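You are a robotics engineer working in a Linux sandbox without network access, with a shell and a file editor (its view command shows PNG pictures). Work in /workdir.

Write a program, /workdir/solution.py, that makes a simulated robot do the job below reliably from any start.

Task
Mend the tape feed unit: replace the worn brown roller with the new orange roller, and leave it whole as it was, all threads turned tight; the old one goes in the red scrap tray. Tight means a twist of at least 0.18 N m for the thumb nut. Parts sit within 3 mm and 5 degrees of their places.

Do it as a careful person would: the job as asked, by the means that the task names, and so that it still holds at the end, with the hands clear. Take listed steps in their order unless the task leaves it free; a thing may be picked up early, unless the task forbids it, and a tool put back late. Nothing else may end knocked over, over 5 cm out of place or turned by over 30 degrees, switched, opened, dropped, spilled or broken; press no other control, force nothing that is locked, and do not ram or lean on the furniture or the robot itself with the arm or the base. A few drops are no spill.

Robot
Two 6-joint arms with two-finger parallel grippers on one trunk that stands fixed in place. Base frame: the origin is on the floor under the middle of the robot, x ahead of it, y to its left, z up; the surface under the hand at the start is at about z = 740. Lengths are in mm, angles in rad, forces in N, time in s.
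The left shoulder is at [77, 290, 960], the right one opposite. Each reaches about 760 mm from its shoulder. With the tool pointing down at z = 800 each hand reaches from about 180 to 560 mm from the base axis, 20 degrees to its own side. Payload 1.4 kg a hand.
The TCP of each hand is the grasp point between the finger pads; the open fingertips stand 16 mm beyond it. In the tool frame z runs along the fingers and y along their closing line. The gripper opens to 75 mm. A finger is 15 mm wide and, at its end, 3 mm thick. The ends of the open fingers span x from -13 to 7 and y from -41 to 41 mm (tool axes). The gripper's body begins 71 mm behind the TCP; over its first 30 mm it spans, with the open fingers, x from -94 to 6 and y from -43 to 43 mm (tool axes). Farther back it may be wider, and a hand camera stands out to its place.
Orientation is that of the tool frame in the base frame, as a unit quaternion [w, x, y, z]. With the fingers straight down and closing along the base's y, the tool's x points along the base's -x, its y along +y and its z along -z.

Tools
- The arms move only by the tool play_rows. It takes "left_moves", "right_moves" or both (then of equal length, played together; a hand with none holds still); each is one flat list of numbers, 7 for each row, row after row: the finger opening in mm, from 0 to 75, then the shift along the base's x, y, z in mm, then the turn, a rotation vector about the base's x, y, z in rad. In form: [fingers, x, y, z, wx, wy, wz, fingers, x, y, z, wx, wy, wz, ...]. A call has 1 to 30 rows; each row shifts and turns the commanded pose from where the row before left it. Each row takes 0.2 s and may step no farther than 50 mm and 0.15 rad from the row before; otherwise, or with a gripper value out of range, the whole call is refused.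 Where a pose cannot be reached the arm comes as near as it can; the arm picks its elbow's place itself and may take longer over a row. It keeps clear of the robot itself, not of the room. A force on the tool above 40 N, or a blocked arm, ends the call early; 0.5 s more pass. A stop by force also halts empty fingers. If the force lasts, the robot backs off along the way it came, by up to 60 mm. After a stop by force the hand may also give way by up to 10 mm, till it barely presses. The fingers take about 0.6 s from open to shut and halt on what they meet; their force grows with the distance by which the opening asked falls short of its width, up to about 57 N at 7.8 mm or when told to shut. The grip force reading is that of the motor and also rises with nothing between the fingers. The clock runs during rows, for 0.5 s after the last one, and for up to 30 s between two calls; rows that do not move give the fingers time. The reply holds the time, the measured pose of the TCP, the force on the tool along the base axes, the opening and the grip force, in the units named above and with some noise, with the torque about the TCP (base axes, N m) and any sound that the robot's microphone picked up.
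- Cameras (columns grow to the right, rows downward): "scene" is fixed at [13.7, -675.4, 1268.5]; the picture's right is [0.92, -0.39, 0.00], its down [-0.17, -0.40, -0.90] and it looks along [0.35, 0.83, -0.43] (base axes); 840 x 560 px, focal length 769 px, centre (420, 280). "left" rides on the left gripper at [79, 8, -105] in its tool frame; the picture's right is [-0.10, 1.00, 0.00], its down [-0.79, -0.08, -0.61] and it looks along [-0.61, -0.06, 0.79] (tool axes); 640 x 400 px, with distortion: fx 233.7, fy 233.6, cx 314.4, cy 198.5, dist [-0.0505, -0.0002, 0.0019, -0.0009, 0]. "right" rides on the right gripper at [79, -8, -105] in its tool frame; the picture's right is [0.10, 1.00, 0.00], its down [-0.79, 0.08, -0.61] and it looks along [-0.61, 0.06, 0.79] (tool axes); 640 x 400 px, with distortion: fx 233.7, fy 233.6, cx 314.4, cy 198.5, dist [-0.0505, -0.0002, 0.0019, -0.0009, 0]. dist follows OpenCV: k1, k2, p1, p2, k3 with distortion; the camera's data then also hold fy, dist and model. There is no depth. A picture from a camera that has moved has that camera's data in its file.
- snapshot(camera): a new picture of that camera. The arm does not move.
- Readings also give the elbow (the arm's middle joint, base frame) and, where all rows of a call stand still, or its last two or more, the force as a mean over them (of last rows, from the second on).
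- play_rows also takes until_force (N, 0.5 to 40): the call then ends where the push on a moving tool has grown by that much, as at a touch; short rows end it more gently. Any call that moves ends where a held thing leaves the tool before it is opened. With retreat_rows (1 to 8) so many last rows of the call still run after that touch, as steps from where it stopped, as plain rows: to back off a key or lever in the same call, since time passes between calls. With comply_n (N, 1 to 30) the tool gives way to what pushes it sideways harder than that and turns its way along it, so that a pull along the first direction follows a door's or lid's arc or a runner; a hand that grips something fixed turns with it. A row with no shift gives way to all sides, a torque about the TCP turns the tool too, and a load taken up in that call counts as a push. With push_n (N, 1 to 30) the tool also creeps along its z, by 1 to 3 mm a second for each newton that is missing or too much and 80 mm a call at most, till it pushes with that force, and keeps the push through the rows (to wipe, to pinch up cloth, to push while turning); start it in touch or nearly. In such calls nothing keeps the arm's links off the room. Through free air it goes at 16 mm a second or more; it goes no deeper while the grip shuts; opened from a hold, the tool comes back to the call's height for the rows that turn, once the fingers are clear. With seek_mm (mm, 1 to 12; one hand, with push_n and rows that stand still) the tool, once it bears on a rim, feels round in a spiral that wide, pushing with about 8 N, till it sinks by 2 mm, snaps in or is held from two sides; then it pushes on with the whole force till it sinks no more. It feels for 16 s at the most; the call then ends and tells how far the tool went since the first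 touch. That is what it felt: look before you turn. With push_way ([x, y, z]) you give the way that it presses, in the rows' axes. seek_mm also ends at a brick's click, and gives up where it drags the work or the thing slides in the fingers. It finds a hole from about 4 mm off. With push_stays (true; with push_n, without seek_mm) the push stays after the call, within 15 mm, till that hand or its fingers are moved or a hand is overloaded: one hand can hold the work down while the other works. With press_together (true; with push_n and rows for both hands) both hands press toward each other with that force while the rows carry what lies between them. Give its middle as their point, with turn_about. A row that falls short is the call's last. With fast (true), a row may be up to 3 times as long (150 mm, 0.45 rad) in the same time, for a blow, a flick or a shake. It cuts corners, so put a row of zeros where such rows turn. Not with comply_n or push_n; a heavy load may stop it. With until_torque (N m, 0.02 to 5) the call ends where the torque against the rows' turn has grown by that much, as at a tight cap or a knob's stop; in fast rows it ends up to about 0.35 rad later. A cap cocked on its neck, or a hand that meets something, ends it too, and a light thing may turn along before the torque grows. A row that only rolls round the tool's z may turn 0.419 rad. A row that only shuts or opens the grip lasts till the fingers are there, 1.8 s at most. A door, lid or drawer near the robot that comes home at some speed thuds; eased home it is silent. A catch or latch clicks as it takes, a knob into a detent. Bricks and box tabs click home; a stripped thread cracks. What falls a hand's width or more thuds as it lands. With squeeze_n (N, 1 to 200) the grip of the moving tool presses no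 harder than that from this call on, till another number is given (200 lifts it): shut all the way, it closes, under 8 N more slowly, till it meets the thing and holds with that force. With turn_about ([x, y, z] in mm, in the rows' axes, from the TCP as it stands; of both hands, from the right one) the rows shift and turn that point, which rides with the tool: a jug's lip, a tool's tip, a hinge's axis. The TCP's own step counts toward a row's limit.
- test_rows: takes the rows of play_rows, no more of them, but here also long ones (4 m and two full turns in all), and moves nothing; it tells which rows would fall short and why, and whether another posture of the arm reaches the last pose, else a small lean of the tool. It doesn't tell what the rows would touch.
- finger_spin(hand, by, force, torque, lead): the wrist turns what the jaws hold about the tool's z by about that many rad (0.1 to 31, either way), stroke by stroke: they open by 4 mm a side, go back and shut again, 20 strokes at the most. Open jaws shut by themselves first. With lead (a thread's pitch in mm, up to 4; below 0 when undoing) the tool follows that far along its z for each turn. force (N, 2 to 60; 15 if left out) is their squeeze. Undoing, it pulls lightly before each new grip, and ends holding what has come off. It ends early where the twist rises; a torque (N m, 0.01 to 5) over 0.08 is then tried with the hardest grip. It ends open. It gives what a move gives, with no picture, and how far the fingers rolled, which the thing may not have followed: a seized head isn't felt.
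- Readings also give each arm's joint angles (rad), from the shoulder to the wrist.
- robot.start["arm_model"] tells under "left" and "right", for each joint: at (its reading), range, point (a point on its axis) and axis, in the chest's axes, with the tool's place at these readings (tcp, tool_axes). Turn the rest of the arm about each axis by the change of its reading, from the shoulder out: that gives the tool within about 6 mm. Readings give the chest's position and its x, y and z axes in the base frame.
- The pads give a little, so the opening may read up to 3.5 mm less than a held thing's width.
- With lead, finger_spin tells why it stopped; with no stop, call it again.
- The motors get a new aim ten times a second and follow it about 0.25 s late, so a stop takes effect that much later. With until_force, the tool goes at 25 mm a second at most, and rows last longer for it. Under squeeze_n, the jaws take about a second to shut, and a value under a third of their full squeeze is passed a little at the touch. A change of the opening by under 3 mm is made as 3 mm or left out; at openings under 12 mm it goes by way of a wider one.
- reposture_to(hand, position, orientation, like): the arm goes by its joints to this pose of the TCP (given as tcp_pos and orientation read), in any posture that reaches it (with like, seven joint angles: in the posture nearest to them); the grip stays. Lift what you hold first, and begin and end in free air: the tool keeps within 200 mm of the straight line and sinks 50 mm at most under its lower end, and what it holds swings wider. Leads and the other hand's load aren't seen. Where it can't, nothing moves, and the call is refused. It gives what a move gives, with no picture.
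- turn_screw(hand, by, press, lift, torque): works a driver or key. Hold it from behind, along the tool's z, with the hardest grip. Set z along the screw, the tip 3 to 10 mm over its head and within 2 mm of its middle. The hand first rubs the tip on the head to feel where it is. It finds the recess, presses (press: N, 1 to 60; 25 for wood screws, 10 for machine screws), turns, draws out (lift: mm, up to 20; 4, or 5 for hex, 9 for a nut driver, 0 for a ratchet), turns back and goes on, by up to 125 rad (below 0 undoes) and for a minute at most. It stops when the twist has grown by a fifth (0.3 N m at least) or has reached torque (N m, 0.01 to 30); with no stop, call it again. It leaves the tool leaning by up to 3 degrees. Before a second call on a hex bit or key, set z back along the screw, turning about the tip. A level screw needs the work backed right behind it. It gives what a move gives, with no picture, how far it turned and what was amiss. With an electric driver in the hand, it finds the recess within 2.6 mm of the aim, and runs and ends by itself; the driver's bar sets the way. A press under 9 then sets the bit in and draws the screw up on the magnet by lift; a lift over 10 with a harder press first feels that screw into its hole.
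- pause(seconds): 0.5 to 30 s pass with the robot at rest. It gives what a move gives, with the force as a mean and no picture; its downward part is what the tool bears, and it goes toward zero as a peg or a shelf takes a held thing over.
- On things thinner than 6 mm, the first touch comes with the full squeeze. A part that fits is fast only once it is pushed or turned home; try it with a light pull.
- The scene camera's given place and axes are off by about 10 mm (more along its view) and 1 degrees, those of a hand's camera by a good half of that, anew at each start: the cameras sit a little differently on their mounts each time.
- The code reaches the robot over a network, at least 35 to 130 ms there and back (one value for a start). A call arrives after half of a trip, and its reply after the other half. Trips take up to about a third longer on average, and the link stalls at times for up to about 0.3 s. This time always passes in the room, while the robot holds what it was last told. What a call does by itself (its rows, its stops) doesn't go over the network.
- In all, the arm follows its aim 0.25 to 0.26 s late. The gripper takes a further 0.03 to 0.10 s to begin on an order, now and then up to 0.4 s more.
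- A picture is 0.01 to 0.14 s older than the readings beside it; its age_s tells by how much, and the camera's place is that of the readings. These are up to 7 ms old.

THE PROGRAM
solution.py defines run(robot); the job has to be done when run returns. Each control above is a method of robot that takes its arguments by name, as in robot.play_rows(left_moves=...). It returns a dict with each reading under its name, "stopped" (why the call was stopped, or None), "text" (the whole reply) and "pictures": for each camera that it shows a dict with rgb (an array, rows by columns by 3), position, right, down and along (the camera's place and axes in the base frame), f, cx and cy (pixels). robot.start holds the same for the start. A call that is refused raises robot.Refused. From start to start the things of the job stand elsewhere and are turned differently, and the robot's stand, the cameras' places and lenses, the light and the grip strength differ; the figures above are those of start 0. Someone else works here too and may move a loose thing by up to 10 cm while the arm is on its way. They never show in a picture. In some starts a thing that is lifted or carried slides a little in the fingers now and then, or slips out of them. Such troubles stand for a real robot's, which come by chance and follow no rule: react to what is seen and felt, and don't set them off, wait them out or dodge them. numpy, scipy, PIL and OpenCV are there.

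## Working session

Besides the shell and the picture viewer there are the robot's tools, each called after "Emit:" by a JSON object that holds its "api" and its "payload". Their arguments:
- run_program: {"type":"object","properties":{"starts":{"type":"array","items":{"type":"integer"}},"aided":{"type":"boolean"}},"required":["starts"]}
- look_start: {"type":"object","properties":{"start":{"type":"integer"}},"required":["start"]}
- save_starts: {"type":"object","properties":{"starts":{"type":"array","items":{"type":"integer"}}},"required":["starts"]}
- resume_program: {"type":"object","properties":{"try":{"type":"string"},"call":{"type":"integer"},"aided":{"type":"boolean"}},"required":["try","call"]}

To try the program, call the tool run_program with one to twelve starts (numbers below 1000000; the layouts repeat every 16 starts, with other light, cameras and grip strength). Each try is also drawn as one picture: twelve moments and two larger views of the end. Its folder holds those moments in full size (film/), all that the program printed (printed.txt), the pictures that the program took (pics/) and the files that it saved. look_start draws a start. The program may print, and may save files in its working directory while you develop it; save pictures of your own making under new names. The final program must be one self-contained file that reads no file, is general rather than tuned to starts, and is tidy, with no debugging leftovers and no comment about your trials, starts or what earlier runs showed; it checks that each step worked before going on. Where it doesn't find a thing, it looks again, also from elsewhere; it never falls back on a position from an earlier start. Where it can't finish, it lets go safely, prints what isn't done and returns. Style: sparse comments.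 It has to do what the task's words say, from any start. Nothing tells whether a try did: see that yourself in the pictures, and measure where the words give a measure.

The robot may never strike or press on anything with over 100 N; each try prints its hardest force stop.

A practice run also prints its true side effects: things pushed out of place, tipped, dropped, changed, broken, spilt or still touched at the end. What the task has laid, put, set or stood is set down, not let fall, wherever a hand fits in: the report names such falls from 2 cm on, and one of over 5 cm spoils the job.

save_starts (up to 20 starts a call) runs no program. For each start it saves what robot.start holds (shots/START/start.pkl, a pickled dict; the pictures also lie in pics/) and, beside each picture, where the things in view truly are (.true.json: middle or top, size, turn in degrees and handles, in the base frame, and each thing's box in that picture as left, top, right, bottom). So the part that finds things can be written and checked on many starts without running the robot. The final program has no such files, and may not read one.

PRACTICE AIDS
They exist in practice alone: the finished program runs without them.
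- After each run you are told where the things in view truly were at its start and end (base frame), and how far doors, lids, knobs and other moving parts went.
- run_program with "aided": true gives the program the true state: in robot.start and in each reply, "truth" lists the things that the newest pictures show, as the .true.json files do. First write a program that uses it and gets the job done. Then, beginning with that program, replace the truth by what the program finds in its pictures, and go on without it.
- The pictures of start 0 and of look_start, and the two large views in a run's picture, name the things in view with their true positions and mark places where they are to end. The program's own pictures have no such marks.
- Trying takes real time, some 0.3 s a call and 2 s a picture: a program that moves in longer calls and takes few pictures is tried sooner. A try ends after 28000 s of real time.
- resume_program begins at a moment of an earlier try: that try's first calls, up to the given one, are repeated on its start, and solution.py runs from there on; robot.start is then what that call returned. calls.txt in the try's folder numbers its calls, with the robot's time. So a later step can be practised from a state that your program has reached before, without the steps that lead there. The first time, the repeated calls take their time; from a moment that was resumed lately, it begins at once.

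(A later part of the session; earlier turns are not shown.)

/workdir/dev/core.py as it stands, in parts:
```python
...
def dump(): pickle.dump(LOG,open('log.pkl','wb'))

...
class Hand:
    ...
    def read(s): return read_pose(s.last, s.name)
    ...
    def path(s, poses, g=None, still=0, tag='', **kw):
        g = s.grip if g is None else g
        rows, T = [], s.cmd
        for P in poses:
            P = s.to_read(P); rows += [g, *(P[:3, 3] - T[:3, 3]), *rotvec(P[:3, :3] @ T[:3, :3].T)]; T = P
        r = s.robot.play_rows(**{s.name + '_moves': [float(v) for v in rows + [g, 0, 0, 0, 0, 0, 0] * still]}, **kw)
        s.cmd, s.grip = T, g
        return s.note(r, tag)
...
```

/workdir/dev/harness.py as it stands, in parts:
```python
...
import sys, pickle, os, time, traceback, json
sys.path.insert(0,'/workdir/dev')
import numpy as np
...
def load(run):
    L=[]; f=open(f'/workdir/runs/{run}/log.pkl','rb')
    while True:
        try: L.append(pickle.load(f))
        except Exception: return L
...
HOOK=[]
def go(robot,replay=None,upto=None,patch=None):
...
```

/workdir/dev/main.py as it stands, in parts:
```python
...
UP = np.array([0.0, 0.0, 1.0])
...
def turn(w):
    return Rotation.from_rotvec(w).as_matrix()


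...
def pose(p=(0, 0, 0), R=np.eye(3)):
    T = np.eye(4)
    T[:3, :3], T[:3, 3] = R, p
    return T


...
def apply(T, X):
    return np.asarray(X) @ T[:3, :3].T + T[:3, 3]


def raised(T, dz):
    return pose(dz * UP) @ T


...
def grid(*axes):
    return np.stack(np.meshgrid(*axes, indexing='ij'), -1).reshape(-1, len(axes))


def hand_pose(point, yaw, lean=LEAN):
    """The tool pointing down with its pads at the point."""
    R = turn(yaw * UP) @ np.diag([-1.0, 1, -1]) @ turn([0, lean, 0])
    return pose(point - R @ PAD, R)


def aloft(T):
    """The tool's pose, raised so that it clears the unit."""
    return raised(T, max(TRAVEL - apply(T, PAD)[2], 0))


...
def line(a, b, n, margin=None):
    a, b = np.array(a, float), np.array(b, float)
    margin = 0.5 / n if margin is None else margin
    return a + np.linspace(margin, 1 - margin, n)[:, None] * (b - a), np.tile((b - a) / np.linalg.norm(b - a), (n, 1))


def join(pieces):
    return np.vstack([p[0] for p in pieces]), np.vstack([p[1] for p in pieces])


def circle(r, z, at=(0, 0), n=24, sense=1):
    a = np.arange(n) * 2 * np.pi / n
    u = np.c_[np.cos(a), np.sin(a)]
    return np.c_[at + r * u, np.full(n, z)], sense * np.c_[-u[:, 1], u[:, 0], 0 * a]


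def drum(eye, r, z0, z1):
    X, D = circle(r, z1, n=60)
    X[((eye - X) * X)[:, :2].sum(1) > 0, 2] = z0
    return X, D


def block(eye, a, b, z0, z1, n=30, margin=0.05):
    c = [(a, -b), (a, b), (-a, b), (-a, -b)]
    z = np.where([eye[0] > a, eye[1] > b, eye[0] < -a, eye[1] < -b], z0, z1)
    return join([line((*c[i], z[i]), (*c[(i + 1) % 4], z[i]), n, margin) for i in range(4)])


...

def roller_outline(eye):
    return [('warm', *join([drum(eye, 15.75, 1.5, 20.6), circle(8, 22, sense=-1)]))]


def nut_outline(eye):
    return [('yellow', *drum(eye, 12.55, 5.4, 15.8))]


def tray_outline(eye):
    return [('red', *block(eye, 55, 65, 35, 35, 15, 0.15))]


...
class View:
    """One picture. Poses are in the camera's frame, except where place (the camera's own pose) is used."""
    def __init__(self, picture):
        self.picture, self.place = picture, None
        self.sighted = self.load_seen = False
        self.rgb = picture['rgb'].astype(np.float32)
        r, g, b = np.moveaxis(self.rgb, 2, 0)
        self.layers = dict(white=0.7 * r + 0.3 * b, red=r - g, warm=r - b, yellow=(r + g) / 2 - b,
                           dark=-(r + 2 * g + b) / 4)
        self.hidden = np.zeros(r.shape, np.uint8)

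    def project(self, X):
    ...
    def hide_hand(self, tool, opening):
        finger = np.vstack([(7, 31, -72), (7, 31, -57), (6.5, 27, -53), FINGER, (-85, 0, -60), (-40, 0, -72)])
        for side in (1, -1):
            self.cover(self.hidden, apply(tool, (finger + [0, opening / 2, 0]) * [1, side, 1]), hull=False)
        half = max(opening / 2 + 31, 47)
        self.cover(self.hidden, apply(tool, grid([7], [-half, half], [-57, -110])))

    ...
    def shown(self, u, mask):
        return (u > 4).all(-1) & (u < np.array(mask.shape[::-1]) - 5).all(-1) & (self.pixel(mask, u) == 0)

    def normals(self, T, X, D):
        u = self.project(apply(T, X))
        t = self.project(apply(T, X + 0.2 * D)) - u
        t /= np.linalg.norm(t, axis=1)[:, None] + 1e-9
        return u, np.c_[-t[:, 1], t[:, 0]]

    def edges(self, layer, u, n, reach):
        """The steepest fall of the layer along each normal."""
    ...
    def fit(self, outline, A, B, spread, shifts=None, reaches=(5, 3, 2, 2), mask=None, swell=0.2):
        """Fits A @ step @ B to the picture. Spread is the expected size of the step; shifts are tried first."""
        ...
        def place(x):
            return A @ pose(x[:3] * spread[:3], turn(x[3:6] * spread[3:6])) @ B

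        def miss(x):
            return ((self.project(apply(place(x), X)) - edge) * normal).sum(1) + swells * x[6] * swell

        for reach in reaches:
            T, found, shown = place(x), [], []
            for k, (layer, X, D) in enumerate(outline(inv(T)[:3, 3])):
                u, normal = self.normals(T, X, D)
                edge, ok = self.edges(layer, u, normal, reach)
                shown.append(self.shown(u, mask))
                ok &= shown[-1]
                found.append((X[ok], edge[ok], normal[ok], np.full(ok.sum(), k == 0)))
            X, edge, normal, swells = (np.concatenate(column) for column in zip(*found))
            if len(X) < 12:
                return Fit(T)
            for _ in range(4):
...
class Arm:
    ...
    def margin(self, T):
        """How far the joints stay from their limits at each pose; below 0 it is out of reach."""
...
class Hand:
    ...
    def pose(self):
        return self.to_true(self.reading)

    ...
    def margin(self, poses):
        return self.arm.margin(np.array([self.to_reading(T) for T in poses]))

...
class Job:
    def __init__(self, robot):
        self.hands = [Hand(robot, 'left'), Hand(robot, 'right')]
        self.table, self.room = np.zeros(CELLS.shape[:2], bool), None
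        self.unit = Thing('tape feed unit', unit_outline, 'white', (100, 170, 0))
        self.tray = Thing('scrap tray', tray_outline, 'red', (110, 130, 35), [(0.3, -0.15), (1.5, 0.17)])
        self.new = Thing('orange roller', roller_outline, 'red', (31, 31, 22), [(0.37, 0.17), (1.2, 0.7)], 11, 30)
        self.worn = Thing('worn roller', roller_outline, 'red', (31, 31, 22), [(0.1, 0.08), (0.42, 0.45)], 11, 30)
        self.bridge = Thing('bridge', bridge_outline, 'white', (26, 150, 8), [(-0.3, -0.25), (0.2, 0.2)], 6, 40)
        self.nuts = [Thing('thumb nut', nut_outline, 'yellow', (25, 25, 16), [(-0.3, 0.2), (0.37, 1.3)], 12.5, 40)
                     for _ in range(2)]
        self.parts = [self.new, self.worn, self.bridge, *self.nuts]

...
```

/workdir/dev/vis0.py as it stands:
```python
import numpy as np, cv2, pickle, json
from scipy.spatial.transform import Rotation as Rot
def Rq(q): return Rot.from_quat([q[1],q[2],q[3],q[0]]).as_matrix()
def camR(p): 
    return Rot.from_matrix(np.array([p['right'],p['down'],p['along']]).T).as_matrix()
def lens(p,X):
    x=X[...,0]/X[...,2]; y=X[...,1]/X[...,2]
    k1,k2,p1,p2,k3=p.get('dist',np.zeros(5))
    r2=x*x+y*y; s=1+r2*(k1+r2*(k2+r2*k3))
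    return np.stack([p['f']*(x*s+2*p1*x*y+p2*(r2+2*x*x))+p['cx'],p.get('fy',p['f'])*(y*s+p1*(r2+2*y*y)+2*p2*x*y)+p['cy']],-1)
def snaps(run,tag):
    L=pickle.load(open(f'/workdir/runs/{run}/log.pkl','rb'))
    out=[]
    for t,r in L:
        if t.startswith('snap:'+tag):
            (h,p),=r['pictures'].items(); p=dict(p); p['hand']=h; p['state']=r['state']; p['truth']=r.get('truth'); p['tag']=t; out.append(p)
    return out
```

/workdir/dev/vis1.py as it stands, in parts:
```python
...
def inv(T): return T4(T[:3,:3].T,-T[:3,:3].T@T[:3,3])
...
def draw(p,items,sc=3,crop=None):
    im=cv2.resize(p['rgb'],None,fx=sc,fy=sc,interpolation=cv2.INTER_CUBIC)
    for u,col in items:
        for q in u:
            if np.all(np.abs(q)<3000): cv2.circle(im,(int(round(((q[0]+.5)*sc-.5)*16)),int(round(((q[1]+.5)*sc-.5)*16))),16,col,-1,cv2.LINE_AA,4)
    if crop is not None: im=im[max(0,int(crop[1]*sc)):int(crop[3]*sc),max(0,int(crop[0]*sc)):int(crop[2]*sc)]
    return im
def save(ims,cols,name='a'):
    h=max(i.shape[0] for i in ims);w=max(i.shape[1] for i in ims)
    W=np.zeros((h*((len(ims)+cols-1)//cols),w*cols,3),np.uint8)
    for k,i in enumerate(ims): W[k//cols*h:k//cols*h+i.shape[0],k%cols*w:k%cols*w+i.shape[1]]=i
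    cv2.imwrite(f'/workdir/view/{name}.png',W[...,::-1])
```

```bash
cd /workdir && cat dev/vis1.py; cat dev/mont.py; ls runs/018_start1 runs/018_start1/film | head -40; grep -v '^ *[0-9]* *[0-9.]* *\(play_rows\|snapshot\)' runs/018_start1/calls.txt | head -5
```

```text
from vis0 import *
from scipy.optimize import least_squares
from scipy.ndimage import map_coordinates, gaussian_filter1d
def T4(R,p):
    T=np.eye(4);T[:3,:3]=R;T[:3,3]=p;return T
def inv(T): return T4(T[:3,:3].T,-T[:3,:3].T@T[:3,3])
def ap(T,X): return X@T[:3,:3].T+T[:3,3]
def step(v): return T4(Rot.from_rotvec(v[3:]).as_matrix(),v[:3])
def chans(rgb):
    r,g,b=[rgb[...,i].astype(np.float32) for i in range(3)]
    return dict(white=r*.7+b*.3,red=r-g,brass=r-b,dark=-(r+2*g+b)/4,light=(r+2*g+b)/4)
def seg(a,b,n,m=0.06):
    a,b=np.array(a,float),np.array(b,float); t=np.linspace(m,1-m,n)[:,None]
    return a+t*(b-a),np.tile((b-a)/np.linalg.norm(b-a),(n,1))
def cat(L): return np.vstack([l[0] for l in L]),np.vstack([l[1] for l in L])
def boxsil(eye,a,b,z0,z1,n=30):
    c=[(a,-b),(a,b),(-a,b),(-a,-b)]; vis=[eye[0]>a,eye[1]>b,eye[0]<-a,eye[1]<-b]
    return cat([seg((*c[i],z0 if vis[i] else z1),(*c[(i+1)%4],z0 if vis[i] else z1),n) for i in range(4)])
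def cylsil(eye,c,r,z0,z1,n=40):
    a=np.arange(n)*2*np.pi/n; u=np.c_[np.cos(a),np.sin(a)]
    near=(eye[:2]-c-r*u)*u; near=near.sum(1)>0
    return np.c_[c+r*u,np.where(near,z0,z1)],np.c_[-u[:,1],u[:,0],0*a]
def normals(p,T,X,D):
    u=lens(p,ap(T,X)); t=lens(p,ap(T,X+0.2*D))-u; t/=np.linalg.norm(t,axis=1)[:,None]
    return u,np.c_[-t[:,1],t[:,0]]
def edges(img,u,n,reach,thr):
    s=np.arange(-reach-2,reach+2.01,0.25)
    P=u[:,None]+s[None,:,None]*n[:,None]; t=np.c_[n[:,1],-n[:,0]][:,None]
    prof=sum(map_coordinates(img,[(P+k*t)[...,1],(P+k*t)[...,0]],order=1,mode='nearest') for k in(-1,0,1))/3
    g=-gaussian_filter1d(prof,2.5,axis=1,order=1)*4
    g=g[:,7:-7]; s=s[7:-7]
    w=g*np.exp(-0.5*(s/reach)**2)
    pk=(g[:,1:-1]>=g[:,:-2])&(g[:,1:-1]>g[:,2:]); w=np.where(pk,w[:,1:-1],-1)
    i=w.argmax(1)+1; k=np.arange(len(u))
    a,b,c=g[k,i-1],g[k,i],g[k,i+1]
    d=s[i]+0.25*0.5*(a-c)/np.minimum(a-2*b+c,-1e-6)
    ok=(w.max(1)>0)&(b>thr)&(u[:,0]>4)&(u[:,0]<img.shape[1]-4)&(u[:,1]>4)&(u[:,1]<img.shape[0]-4)
    return u+d[:,None]*n,ok,b
def draw(p,items,sc=3,crop=None):
    im=cv2.resize(p['rgb'],None,fx=sc,fy=sc,interpolation=cv2.INTER_CUBIC)
    for u,col in items:
        for q in u:
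            if np.all(np.abs(q)<3000): cv2.circle(im,(int(round(((q[0]+.5)*sc-.5)*16)),int(round(((q[1]+.5)*sc-.5)*16))),16,col,-1,cv2.LINE_AA,4)
    if crop is not None: im=im[max(0,int(crop[1]*sc)):int(crop[3]*sc),max(0,int(crop[0]*sc)):int(crop[2]*sc)]
    return im
def save(ims,cols,name='a'):
    h=max(i.shape[0] for i in ims);w=max(i.shape[1] for i in ims)
    W=np.zeros((h*((len(ims)+cols-1)//cols),w*cols,3),np.uint8)
    for k,i in enumerate(ims): W[k//cols*h:k//cols*h+i.shape[0],k%cols*w:k%cols*w+i.shape[1]]=i
    cv2.imwrite(f'/workdir/view/{name}.png',W[...,::-1])
import sys
from PIL import Image, ImageDraw
def mont(files,out,cols=3,scale=1,crop=None):
    ims=[]
    for f in files:
        im=Image.open(f).convert('RGB')
        if crop: im=im.crop(crop)
        im=im.resize((int(im.width*scale),int(im.height*scale)),Image.BICUBIC)
        ImageDraw.Draw(im).text((3,3),f.split('/')[-1],fill=(255,255,0))
        ims.append(im)
    w=max(i.width for i in ims);h=max(i.height for i in ims)
    W=Image.new('RGB',(w*min(cols,len(ims)),h*((len(ims)+cols-1)//cols)))
    for i,im in enumerate(ims): W.paste(im,((i%cols)*w,(i//cols)*h))
    W.save(out)
if __name__=='__main__':
    import argparse
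    a=argparse.ArgumentParser(); a.add_argument('files',nargs='+'); a.add_argument('-o',default='/workdir/view/a.png'); a.add_argument('-c',type=int,default=3); a.add_argument('-s',type=float,default=1); a.add_argument('--crop',type=int,nargs=4)
    a=a.parse_args(); mont(a.files,a.o,a.c,a.s,tuple(a.crop) if a.crop else None)
runs/018_start1:
calls.txt
film
film.png
log.pkl
pics
printed.txt
solution.py

runs/018_start1/film:
00_0s.png
01_39s.png
02_64s.png
03_105s.png
04_153s.png
05_196s.png
06_275s.png
07_341s.png
08_475s.png
09_653s.png
10_728s.png
11_819s.png
1 2.8 s play_rows
2 3.0 s snapshot
3 7.2 s play_rows
4 7.3 s snapshot
5 8.6 s play_rows
```

```bash
cd /workdir && cat > dev/show.py <<'EOF'
"""show.py RUN call call ... : replays and draws the fits of these looks"""
import sys,io,contextlib
sys.path.insert(0,'/workdir/dev')
import numpy as np, cv2, harness
from vis1 import draw,save
def views(run,calls):
    got={}
    def hook(rec,job,h,v):
        if rec.n in calls: got[rec.n]=v
    harness.HOOK[:]=[hook]
    with contextlib.redirect_stdout(io.StringIO()):
        harness.go(None,run,upto=max(calls)+1)
    return got
if __name__=='__main__':
    import main as m
    run=sys.argv[1]; calls=[int(c) for c in sys.argv[2:]]
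    got=views(run,calls); ims=[]
    for c in calls:
        v=got[c]; items=[]
        for o,f in getattr(v,'fits',[]):
            for layer,X,D in o(m.inv(f.pose)[:3,3]): items.append((v.project(m.apply(f.pose,X)),(255,0,255) if f.match>.78 else (0,255,255)))
        ims.append(draw(v.picture,items,1.5))
    save(ims,2)
EOF
cat > dev/raw.py <<'EOF'
import sys
sys.path.insert(0,'/workdir/dev')
import harness, numpy as np, cv2
from vis1 import save
L=harness.load(sys.argv[1]); ims=[]
for c in sys.argv[2:]:
    c,*crop=[int(v) for v in c.split(',')]
    p=list(L[c][2]['pictures'].values())[0]['rgb']
    if crop:
        x,y,r=crop; p=cv2.resize(p[max(y-r,0):y+r,max(x-r,0):x+r],(480,480),interpolation=cv2.INTER_CUBIC)
    p=p.copy(); cv2.putText(p,str(c),(4,16),0,.5,(255,255,0)); ims.append(p)
save(ims,2 if ims[0].shape[1]>500 else 3)
EOF
python3 dev/raw.py 018_start1 317 319 321 327 335 341
```

```text
(no output)
```

View /workdir/view/a.png

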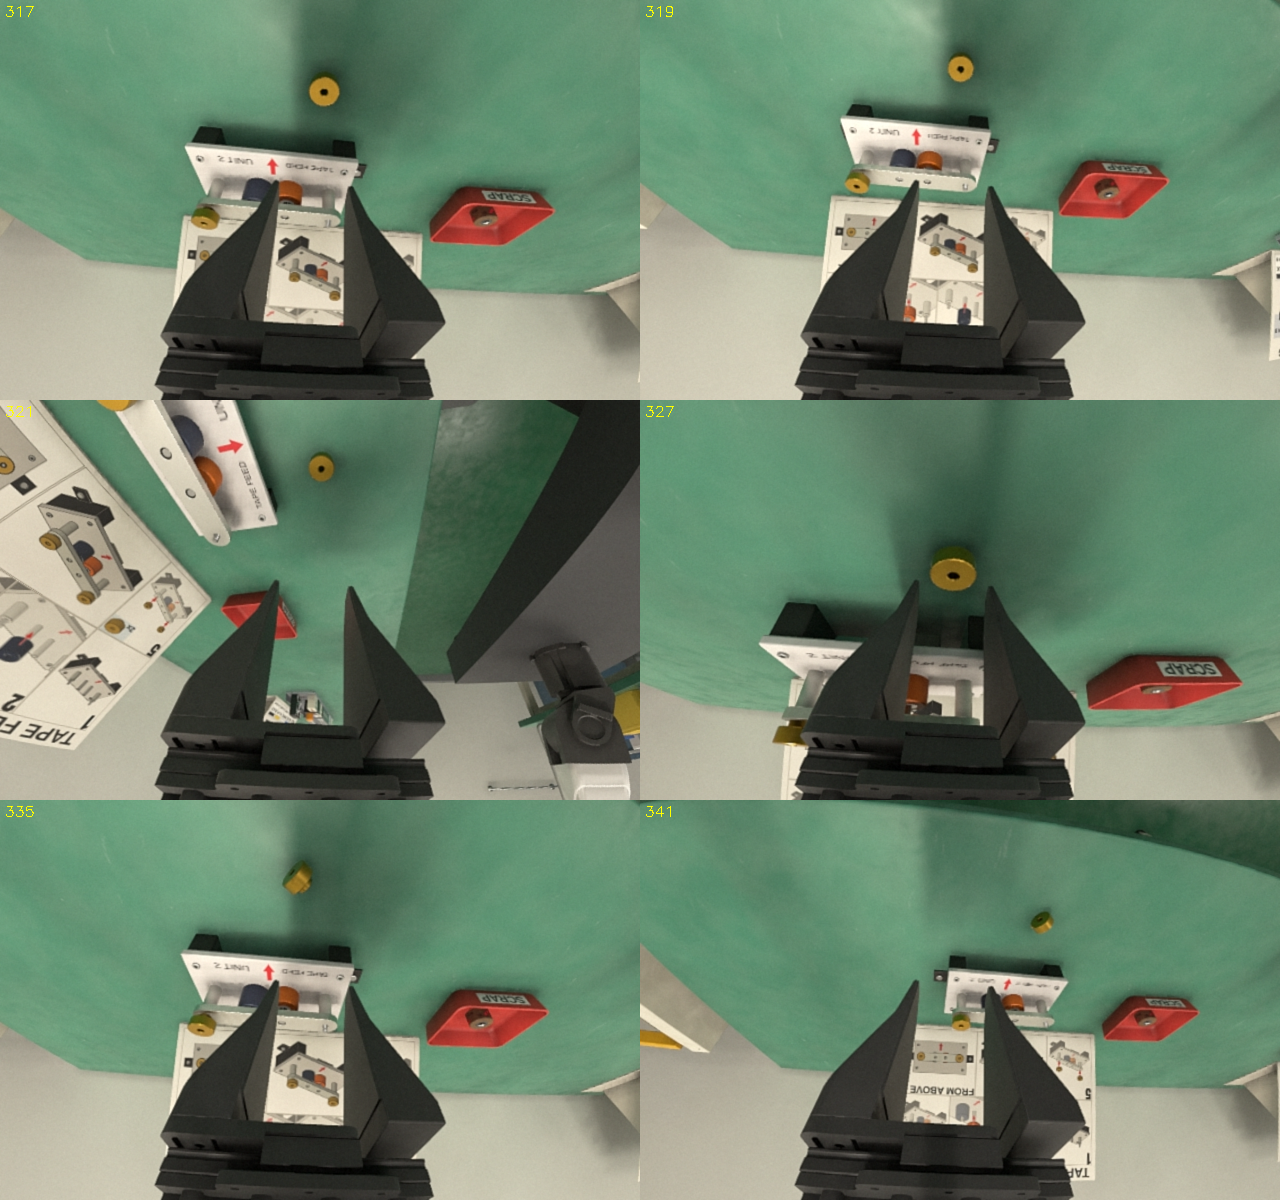

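```bash
cd /workdir && cat > dev/t8.py <<'EOF'
import sys
sys.path.insert(0,'/workdir/dev')
from show import *
import main as m
calls=[317,319,321,327,335,341]
got=views('018_start1',calls); ims=[]
import pickle
for c in calls:
    v=got[c]; items=[]
    fs=[(o,f) for o,f in v.fits if o.__name__[:3]=='nut']
    o,f=max(fs,key=lambda t:t[1].match)
    for layer,X,D in o(m.inv(f.pose)[:3,3]):
        u,n=v.normals(f.pose,X,D); e,ok=v.edges(layer,u,n,2)
        items.append((u,(255,0,255))); items.append((e[ok],(0,255,255)))
    cx,cy=u.mean(0).astype(int)
    ims.append(draw(v.picture,items,8,(cx-30,cy-30,cx+30,cy+30)))
save(ims,3)
EOF
python3 dev/t8.py
```

```text
(no output)
```

View /workdir/view/a.png

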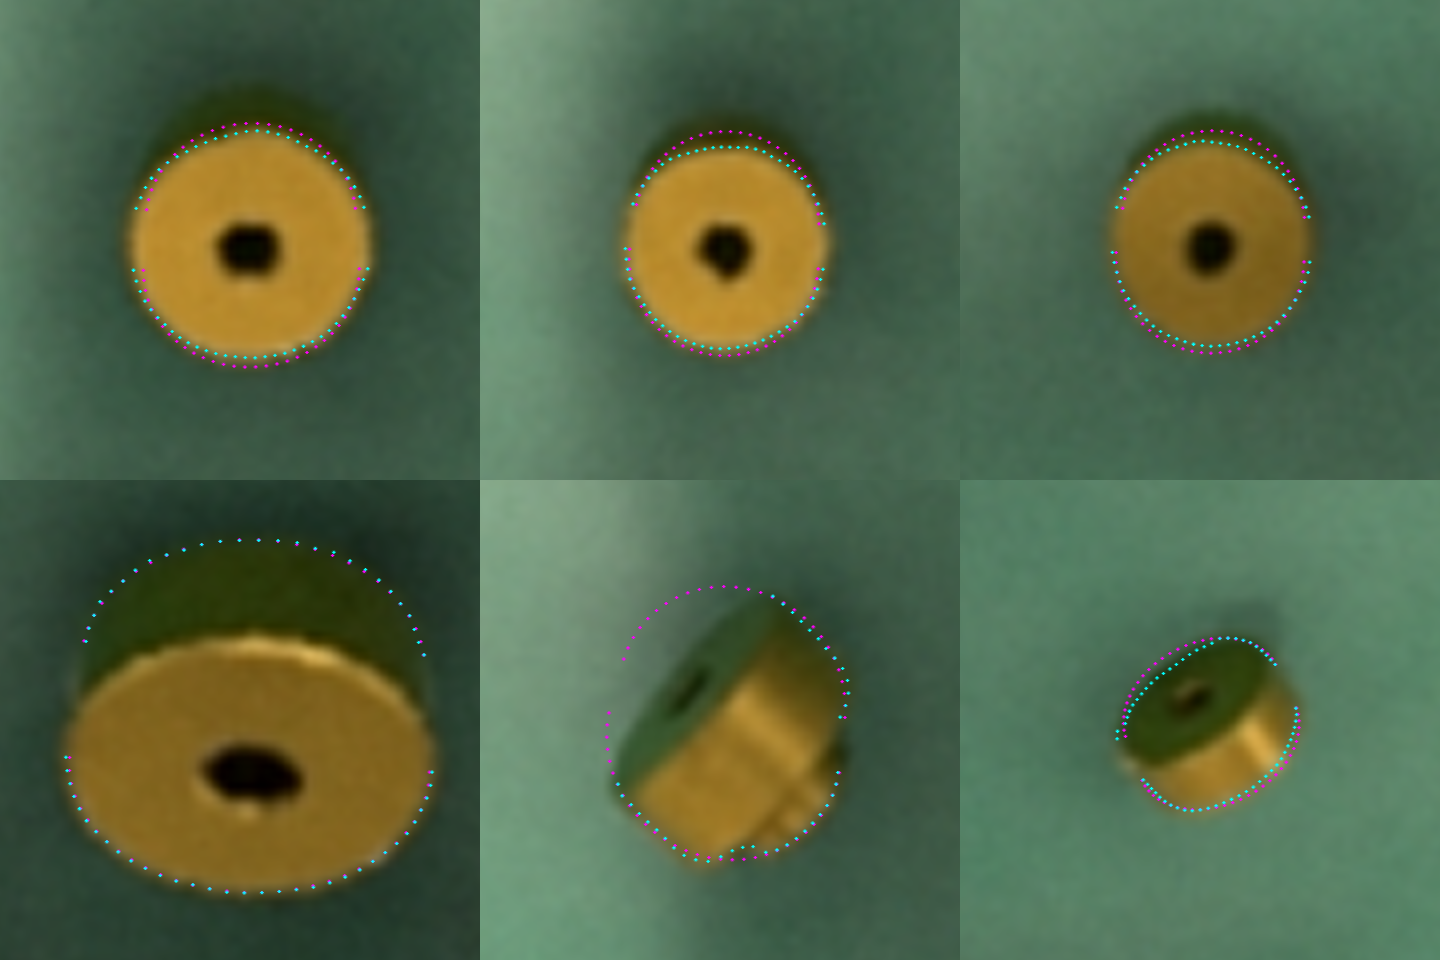

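```bash
cd /workdir && cat > dev/t9.py <<'EOF'
import sys,pickle
sys.path.insert(0,'/workdir/dev')
import numpy as np, main as m, harness
st=harness.load('018_start1')[0][2]
A=m.Arm(st,'right'); print(np.degrees(A.range).round(), np.degrees(A.at).round())
leans=np.arange(-45,41,5)
for p in [(250,-50),(350,-130),(350,50),(450,-150),(300,-250),(230,60),(500,-50)]:
    print(p)
    for yaw in range(-120,181,30):
        P=np.array([m.hand_pose(np.array([*p,752.]),np.radians(yaw),np.radians(l)) for l in leans])
        a=A.margin(P)>.07; b=A.margin(np.array([m.raised(T,60) for T in P]))>.07; c=A.margin(np.array([m.aloft(T) for T in P]))>.07
        f=lambda a:(f'{leans[a].min():4d}..{leans[a].max():3d}' if a.any() else '    -    ')
        print(f' {yaw:4d}:',f(a&b),f(a&c),end=' |' if yaw not in(0,120,180) else '\n')
EOF
python3 dev/t9.py; sed -n 1,130p runs/018_start12/printed.txt | grep 'err' | cut -c1-60,100-260 | head -30
```

```text
[[-148.  173.]
 [ -88.  118.]
 [   2.  175.]
 [ -88.   88.]
 [   2.  178.]
 [-118.  118.]] [-29.   5.  97.  78.  90. -28.]
(250, -50)
 -120:     -         -     |  -90:     -         -     |  -60:  -10.. 40  -10.. 40 |  -30:  -45.. 40  -45.. 40 |    0:  -45.. 40  -45.. 30
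   30:  -45.. 30  -45.. 20 |   60:  -45.. 25  -45.. 20 |   90:  -45.. 35  -45.. 25 |  120:  -45.. 40  -45.. 40
  150:  -35.. 40  -35.. 40 |  180:   15.. 40   15.. 40
(350, -130)
 -120:     -         -     |  -90:    0.. 40    0.. 40 |  -60:  -45.. 40  -45.. 40 |  -30:  -45.. 40  -45.. 35 |    0:  -45.. 25  -45.. 20
   30:  -45.. 25  -45.. 15 |   60:  -45.. 25  -45.. 20 |   90:  -45.. 40  -45.. 35 |  120:  -45.. 40  -45.. 40
  150:    0.. 40    0.. 40 |  180:     -         -    
(350, 50)
 -120:     -         -     |  -90:     -         -     |  -60:  -15.. 40  -15.. 40 |  -30:  -45.. 35  -45.. 25 |    0:  -45.. 10  -45..  5
   30:  -45..  5  -45..  0 |   60:  -45..  5  -45..  0 |   90:  -45..  5  -45..  0 |  120:  -45.. 20  -45.. 10
  150:  -35.. 40  -30.. 40 |  180:     -         -    
(450, -150)
 -120:     -         -     |  -90:  -15.. 40  -15.. 40 |  -60:  -45.. 40  -45.. 35 |  -30:  -45.. 20  -45.. 10 |    0:  -45.. 10  -45..  5
   30:  -45.. 10  -45..  5 |   60:  -45.. 15  -45.. 10 |   90:  -45.. 30  -45.. 20 |  120:  -35.. 40  -35.. 40
  150:     -         -     |  180:     -         -    
(300, -250)
 -120:   15.. 40   15.. 40 |  -90:  -25.. 40  -25.. 40 |  -60:  -45.. 40  -45.. 40 |  -30:  -45.. 40  -45.. 40 |    0:  -35.. 40  -35.. 30
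   30:  -40.. 40  -40.. 30 |   60:  -45.. 40  -45.. 40 |   90:  -45.. 40  -45.. 40 |  120:  -20.. 40  -20.. 40
  150:   30.. 40   30.. 40 |  180:     -         -    
(230, 60)
 -120:     -         -     |  -90:     -         -     |  -60:   15.. 40   15.. 40 |  -30:  -40.. 40  -40.. 40 |    0:  -45.. 30  -45.. 25
   30:  -45.. 15  -45.. 10 |   60:  -45.. 15  -45.. 10 |   90:  -45.. 15  -45.. 10 |  120:  -45.. 25  -45.. 20
  150:  -45.. 40  -45.. 40 |  180:   -5.. 40   -5.. 40
(500, -50)
 -120:     -         -     |  -90:    5.. 40    5.. 40 |  -60:  -40.. 25     -     |  -30:  -45.. -5  -45..-10 |    0:  -45.. -5  -45..-10
   30:  -45..-10  -45..-10 |   60:  -45.. -5  -45..-10 |   90:  -45.. -5  -45..-10 |  120:  -35.. 25     -    
  150:   10.. 40   10.. 40 |  180:     -         -    
     spot scrap tray True unit 0.93/0.73 unit 0.93/0.73 tray8 -2.6  0.4] tilt 0
     spot orange roller True roll 0.99/0.89 [ -11.6 -154.   
     lift -0.34 nut_ 0.92/1.00 err [ 0.   0.5 -0.3] tilt 0
#39 look park<take_off nut_ 1.00/0.63 unit 0.94/0.95 sighted0.2 -2.4] grasp [ 1.5 -0.  -0.6] [-0.1  0.4  0. ] load [-109.1  -48.7   68.5] -0.2 err [-0.9  2.9 -1.5] tilt 1
     spot thumb nut True nut_ 0.97/1.00 [-97.6 -47.2 -52.3] 
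     lift 1.34 nut_ 0.98/1.00 err [0.  0.5 1.3] tilt 0
#80 look park<take_off nut_ 1.00/0.65 unit 0.00/0.00 unit 0.0.6] [-1.3 -0.2 -2.2] grasp [-0.9 -0.1  0.6] [-0.  -1.9  0. ] load [-109.9   43.5   68.9] -0.5 err [-0.6 -0.1 -1.1] tilt 2
     spot thumb nut True nut_ 0.80/1.00 [-105.5   56.9  -58.
#102 look park<take_off brid 0.88/0.81 sighted False shift [[0.7 0.1 0.1] [-0.3  0.9  0.1] load [-62.  197.5  79.2] 0.4 err [0.  1.  2.2] tilt 0
     spot bridge True brid 1.00/0.90 [-62.4 197.1 -37.8] err
```

```bash
cd /workdir && cp dev/main.py dev/main_018.py && cat > dev/cache.py <<'EOF'
"""caches the views of a run made with a given version of main: cache.py RUN main_018"""
import sys,pickle,io,contextlib,importlib
sys.path.insert(0,'/workdir/dev')
import numpy as np, harness
run,ver=sys.argv[1:3]
src=open(f'/workdir/dev/{ver}.py').read()
import importlib.util, os, shutil, tempfile
d=tempfile.mkdtemp(); shutil.copy(f'/workdir/dev/{ver}.py',d+'/main.py'); sys.path.insert(0,d)
out=[]
def hook(rec,job,h,v):
    st=rec.start.get('truth'); U0=np.array([t['centre'] for t in st if t['name']=='bearing bridge'][0])-[0,-.5,34]
    out.append(dict(n=rec.n,hand=h.name,picture=v.picture,place=v.place,hidden=v.hidden,sighted=v.sighted,unit=job.unit.pose,tool=h.tool,holding=h.holding and h.part.name,grasp=h.grasp,width=h.width,
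      truth=rec.last.get('truth'),U0=U0,mounted=[p.mounted for p in job.parts]))
harness.HOOK[:]=[hook]
with contextlib.redirect_stdout(io.StringIO()): harness.go(None,run)
os.makedirs('/workdir/cache',exist_ok=True); pickle.dump(out,open(f'/workdir/cache/{run}.pkl','wb')); print(len(out))
EOF
(python3 dev/cache.py 018_start1 main_018 & python3 dev/cache.py 018_start12 main_018; wait); python3 -c "
import pickle
c=pickle.load(open('/workdir/cache/018_start1.pkl','rb'))
for t in c[-1]['truth']: print(t)"
```

```text
65
176
{'name': 'blue pinch roller', 'centre': [467.0, -3.0, 794.0], 'size': [31.0, 31.0, 29.0], 'yaw': -90.0, 'tilt': 0, 'foot_top_z': [780.0, 809.0]}
{'name': 'orange roller', 'centre': [467.0, 30.0, 791.0], 'size': [32.0, 32.0, 22.0], 'yaw': -124.0, 'tilt': 0, 'foot_top_z': [780.0, 802.0]}
{'name': 'bearing bridge', 'centre': [467.0, 13.0, 814.0], 'size': [150.0, 26.0, 8.0], 'yaw': -90.0, 'tilt': 0, 'foot_top_z': [810.0, 818.0]}
{'name': 'thumb nut', 'centre': [348.0, 38.0, 753.0], 'size': [26.0, 26.0, 16.0], 'yaw': -42.0, 'tilt': 90, 'foot_top_z': [740.0, 766.0]}
{'name': 'thumb nut', 'centre': [467.0, -49.0, 826.0], 'size': [26.0, 26.0, 16.0], 'yaw': -67.0, 'tilt': 0, 'foot_top_z': [818.0, 834.0]}
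{'name': 'worn brown roller', 'centre': [519.0, 314.0, 755.0], 'size': [32.0, 32.0, 22.0], 'yaw': -75.0, 'tilt': 0, 'foot_top_z': [744.0, 766.0]}
{'name': 'red scrap tray inside', 'top': [520.0, 314.0, 744.0], 'size': [110.0, 90.0], 'yaw': -87.0}
{'name': 'leaflet', 'centre': [709.0, 57.0, 873.0], 'size': [420.0, 193.0, 265.0], 'yaw': -89.0, 'tilt': 0, 'foot_top_z': [740.0, 1005.0]}
```

```bash
cd /workdir && cat > dev/t10.py <<'EOF'
import sys,pickle
sys.path.insert(0,'/workdir/dev')
import numpy as np, main as m, cv2
from vis1 import draw,save
C=pickle.load(open('/workdir/cache/018_start1.pkl','rb'))
ims=[]
for c in C:
    if c['n'] in (317,327,335,337,339,341,344,346,350):
        v=m.View(c['picture'])
        t=[t for t in c['truth'] if t['name']=='thumb nut' and t['centre'][2]<770][0]
        p=m.apply(c['unit'],np.array(t['centre'])-c['U0'])
        u=v.project(m.apply(m.inv(c['place']),p)).astype(int)
        r,g,b=np.moveaxis(v.rgb,2,0)
        L=np.clip(250*(g-b)/(g+8),0,255).astype(np.uint8)
        a=draw(c['picture'],[],4,(u[0]-35,u[1]-35,u[0]+35,u[1]+35)); b=draw(dict(rgb=np.dstack([L]*3)),[],4,(u[0]-35,u[1]-35,u[0]+35,u[1]+35))
        ims+=[a,b]
save(ims,6)
EOF
python3 dev/t10.py
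```

```text
(no output)
```

View /workdir/view/a.png

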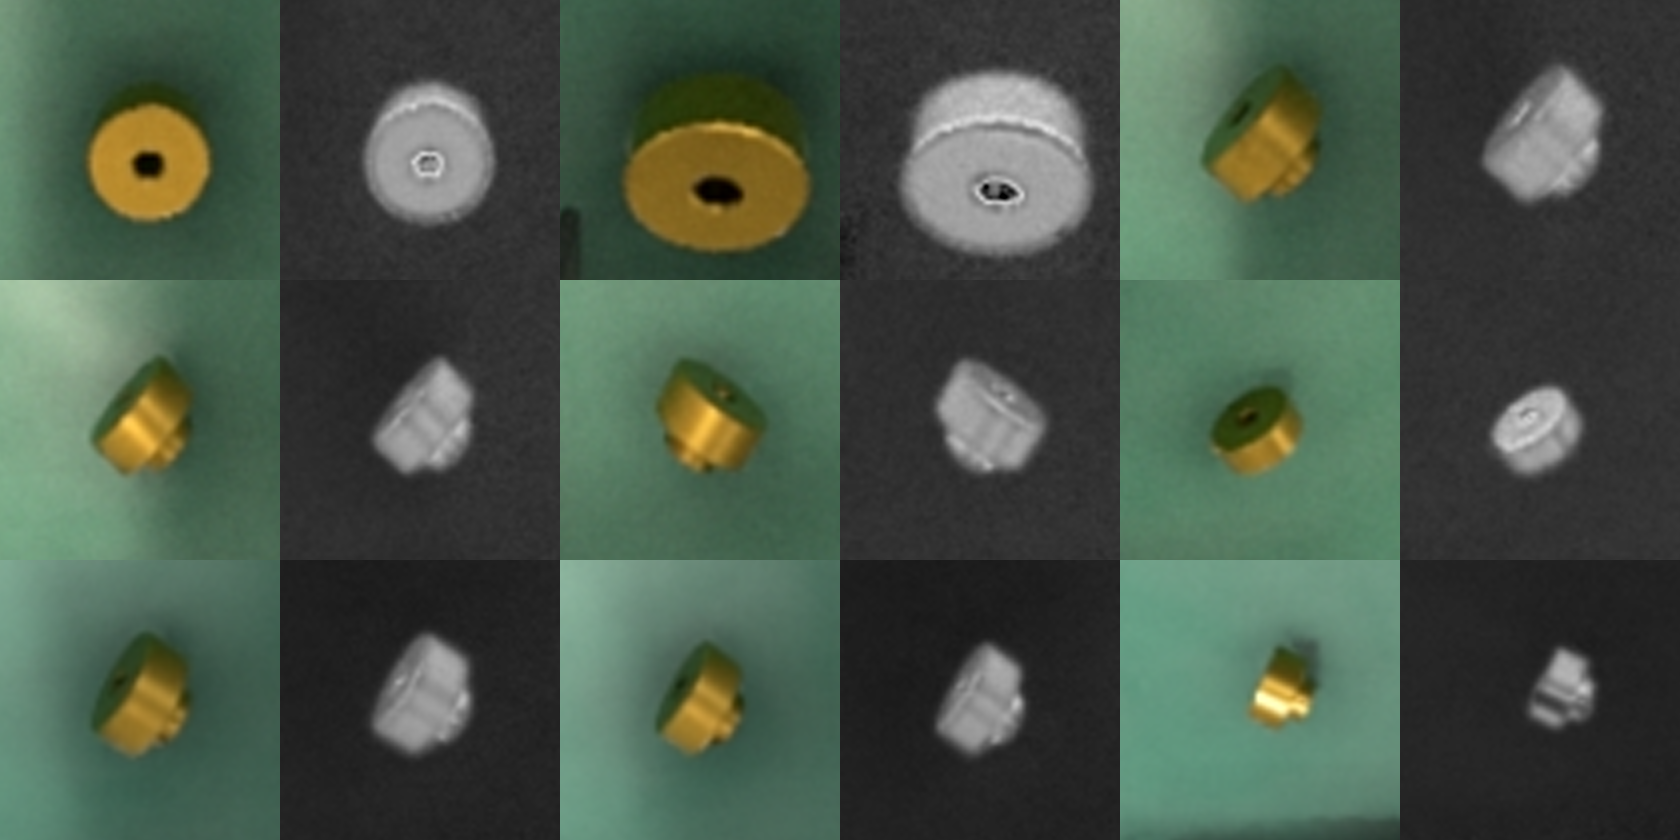

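```bash
cd /workdir && python3 - <<'EOF'
import re
s=open('dev/main.py').read()
old=s[s.index('def drum(eye'):s.index('def block(eye')]
new='''def drum(eye, r, z0, z1, n=60):
    X, D = circle(r, 0, n=n)
    facing = ((eye - X) * X)[:, :2].sum(1) > 0
    pieces = [(X[facing != seen] + z * UP, D[facing != seen] * (sense if seen else -sense))
              for z, seen, sense in ((z1, eye[2] > z1, 1), (z0, eye[2] < z0, -1))]
    count = int(np.ceil(n * (z1 - z0) / (2 * np.pi * r) * np.linalg.norm(eye[:2]) / np.linalg.norm(eye)))
    for i in np.flatnonzero(facing != np.roll(facing, 1)):
        top, bottom = X[i] + z1 * UP, X[i] + z0 * UP
        pieces.append(line(top, bottom, count) if facing[i] else line(bottom, top, count))
    return join(pieces)


def clear_of(eye, piece, r, z0, z1):
    """The points that show neither before nor behind the drum."""
    X, D = piece
    ray = (X - eye) / np.linalg.norm(X - eye, axis=1)[:, None]
    P = X[:, None] + np.arange(-25, 25.1, 0.5)[:, None] * ray[:, None]
    keep = ~((np.hypot(P[..., 0], P[..., 1]) < r) & (P[..., 2] > z0) & (P[..., 2] < z1)).any(1)
    return X[keep], D[keep]


def face(eye, r, height, n, sense=1):
    """A circle on that end of a round part which shows, if one shows well enough."""
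    rise = (eye[2] - height / 2) / np.linalg.norm(eye)
    X, D = circle(r, height * (rise > 0), n=n, sense=sense * np.sign(rise))
    return (X, D) if abs(rise) > 0.45 else (X[:0], D[:0])


'''
s=s.replace(old,new)
old=s[s.index('def roller_outline'):s.index('def tray_outline')]
new='''def roller_outline(eye):
    return [('warm', *join([drum(eye, 15.75, 1.5, 20.6), face(eye, 8, 22, 24, -1)]))]


def nut_outline(eye):
    head, collar = (12.55, 5.4, 15.8), (7.5, 0, 5.4)
    return [('brass', *join([clear_of(eye, drum(eye, *head), *collar), clear_of(eye, drum(eye, *collar, 48), *head)])),
            ('dark', *face(eye, 2.9, 16, 12))]


'''
s=s.replace(old,new)
s=s.replace("""        self.layers = dict(white=0.7 * r + 0.3 * b, red=r - g, warm=r - b, yellow=(r + g) / 2 - b,
                           dark=-(r + 2 * g + b) / 4)""","""        self.layers = dict(white=0.7 * r + 0.3 * b, red=r - g, warm=r - b, dark=-(r + 2 * g + b) / 4,
                           brass=150 * (np.maximum(r, g) - b) / (np.maximum(r, g) + 15))""")
s=s.replace("""            for k, (layer, X, D) in enumerate(outline(inv(T)[:3, 3])):
                u, normal""","""            for k, (layer, X, D) in enumerate(piece for piece in outline(inv(T)[:3, 3]) if len(piece[1])):
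                u, normal""")
s=s.replace("nut_outline, 'yellow'","nut_outline, 'brass'")
open('dev/main.py','w').write(s)
EOF
cat > dev/t11.py <<'EOF'
import sys,pickle
sys.path.insert(0,'/workdir/dev')
import numpy as np, main as m, cv2
from vis1 import draw,save
from scipy.optimize import least_squares
np.set_printoptions(precision=2,suppress=True,linewidth=200)
# collect edges for nuts at known poses; solve for the model's sizes
data=[]
for run in ('018_start1','018_start12'):
  for c in pickle.load(open(f'/workdir/cache/{run}.pkl','rb')):
    if not c['sighted']: continue
    v=m.View(c['picture']); v.hidden=c['hidden'].copy()
    if c['holding']=='thumb nut': v.hidden[:]=0; v.hide_hand(c['tool'],c['width'])
    for t in c['truth'] or []:
        if t['name']!='thumb nut': continue
        p=m.apply(c['unit'],np.array(t['centre'])-c['U0'])
        if np.linalg.norm(p-c['place'][:3,3])>230: continue
        kind='lying' if t['tilt']>80 else 'table' if p[2]<760 else 'hand' if c['holding']=='thumb nut' and np.linalg.norm(p-(c['place']@c['tool'])[:3,3])<25 else 'stud'
        Rs=[np.eye(3)] if kind!='lying' else [m.turn(y*m.UP)@m.turn([0,np.pi/2,0]) for y in np.arange(12)*np.pi/6]
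        near=np.arange(-4,4.1,1)
        fits=[v.fit(m.nut_outline,m.inv(c['place'])@m.pose(p),m.pose(R=R)@m.pose((0,0,-8)),[5,5,5,.02,.02,.3],m.grid(near,near,[0])) for R in Rs]
        f=max(fits,key=lambda f:f.match)
        if f.seen<.4: continue
        e=m.apply(c['place']@f.pose,[0,0,8])-p
        data.append((kind,run,c['n'],v,f,e,np.linalg.norm(p-c['place'][:3,3]),p-c['place'][:3,3]))
for kind in('table','lying','stud','hand'):
    D=[d for d in data if d[0]==kind]
    print(kind,len(D),'match',np.percentile([d[4].match for d in D],[0,10,50,90]),'along',np.percentile([d[5]@d[7]/d[6] for d in D],[10,50,90]),'err',np.percentile([np.linalg.norm(d[5]) for d in D],[50,90]))
ims=[]
for kind in('table','lying','stud','hand'):
    D=sorted([d for d in data if d[0]==kind],key=lambda d:d[4].match)
    for d in [D[0],D[len(D)//4],D[len(D)//2],D[-1]]:
        v,f=d[3:5]; items=[]
        for layer,X,Dd in m.nut_outline(m.inv(f.pose)[:3,3]):
            if not len(X): continue
            u,n=v.normals(f.pose,X,Dd); e,ok=v.edges(layer,u,n,2); sh=v.shown(u,v.hidden)
            items+=[(u[sh],(255,0,255)),(e[ok&sh],(0,255,255))]
        cx,cy=v.project(m.apply(f.pose,[0,0,8])).astype(int)
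        ims.append(draw(v.picture,items,4.5,(cx-40,cy-40,cx+40,cy+40)))
save(ims,4)
EOF
python3 dev/t11.py
```

```text
table 48 match [0.15 0.74 0.9  1.  ] along [-3.8  -1.16  2.14] err [2.03 3.91]
lying 1 match [0.84 0.84 0.84 0.84] along [4.47 4.47 4.47] err [4.65 4.65]
stud 25 match [0.66 0.74 0.89 0.97] along [-4.15 -0.66  3.24] err [1.83 4.65]
hand 13 match [0.79 0.8  0.92 0.96] along [1.61 2.65 4.42] err [3.32 4.6 ]
```

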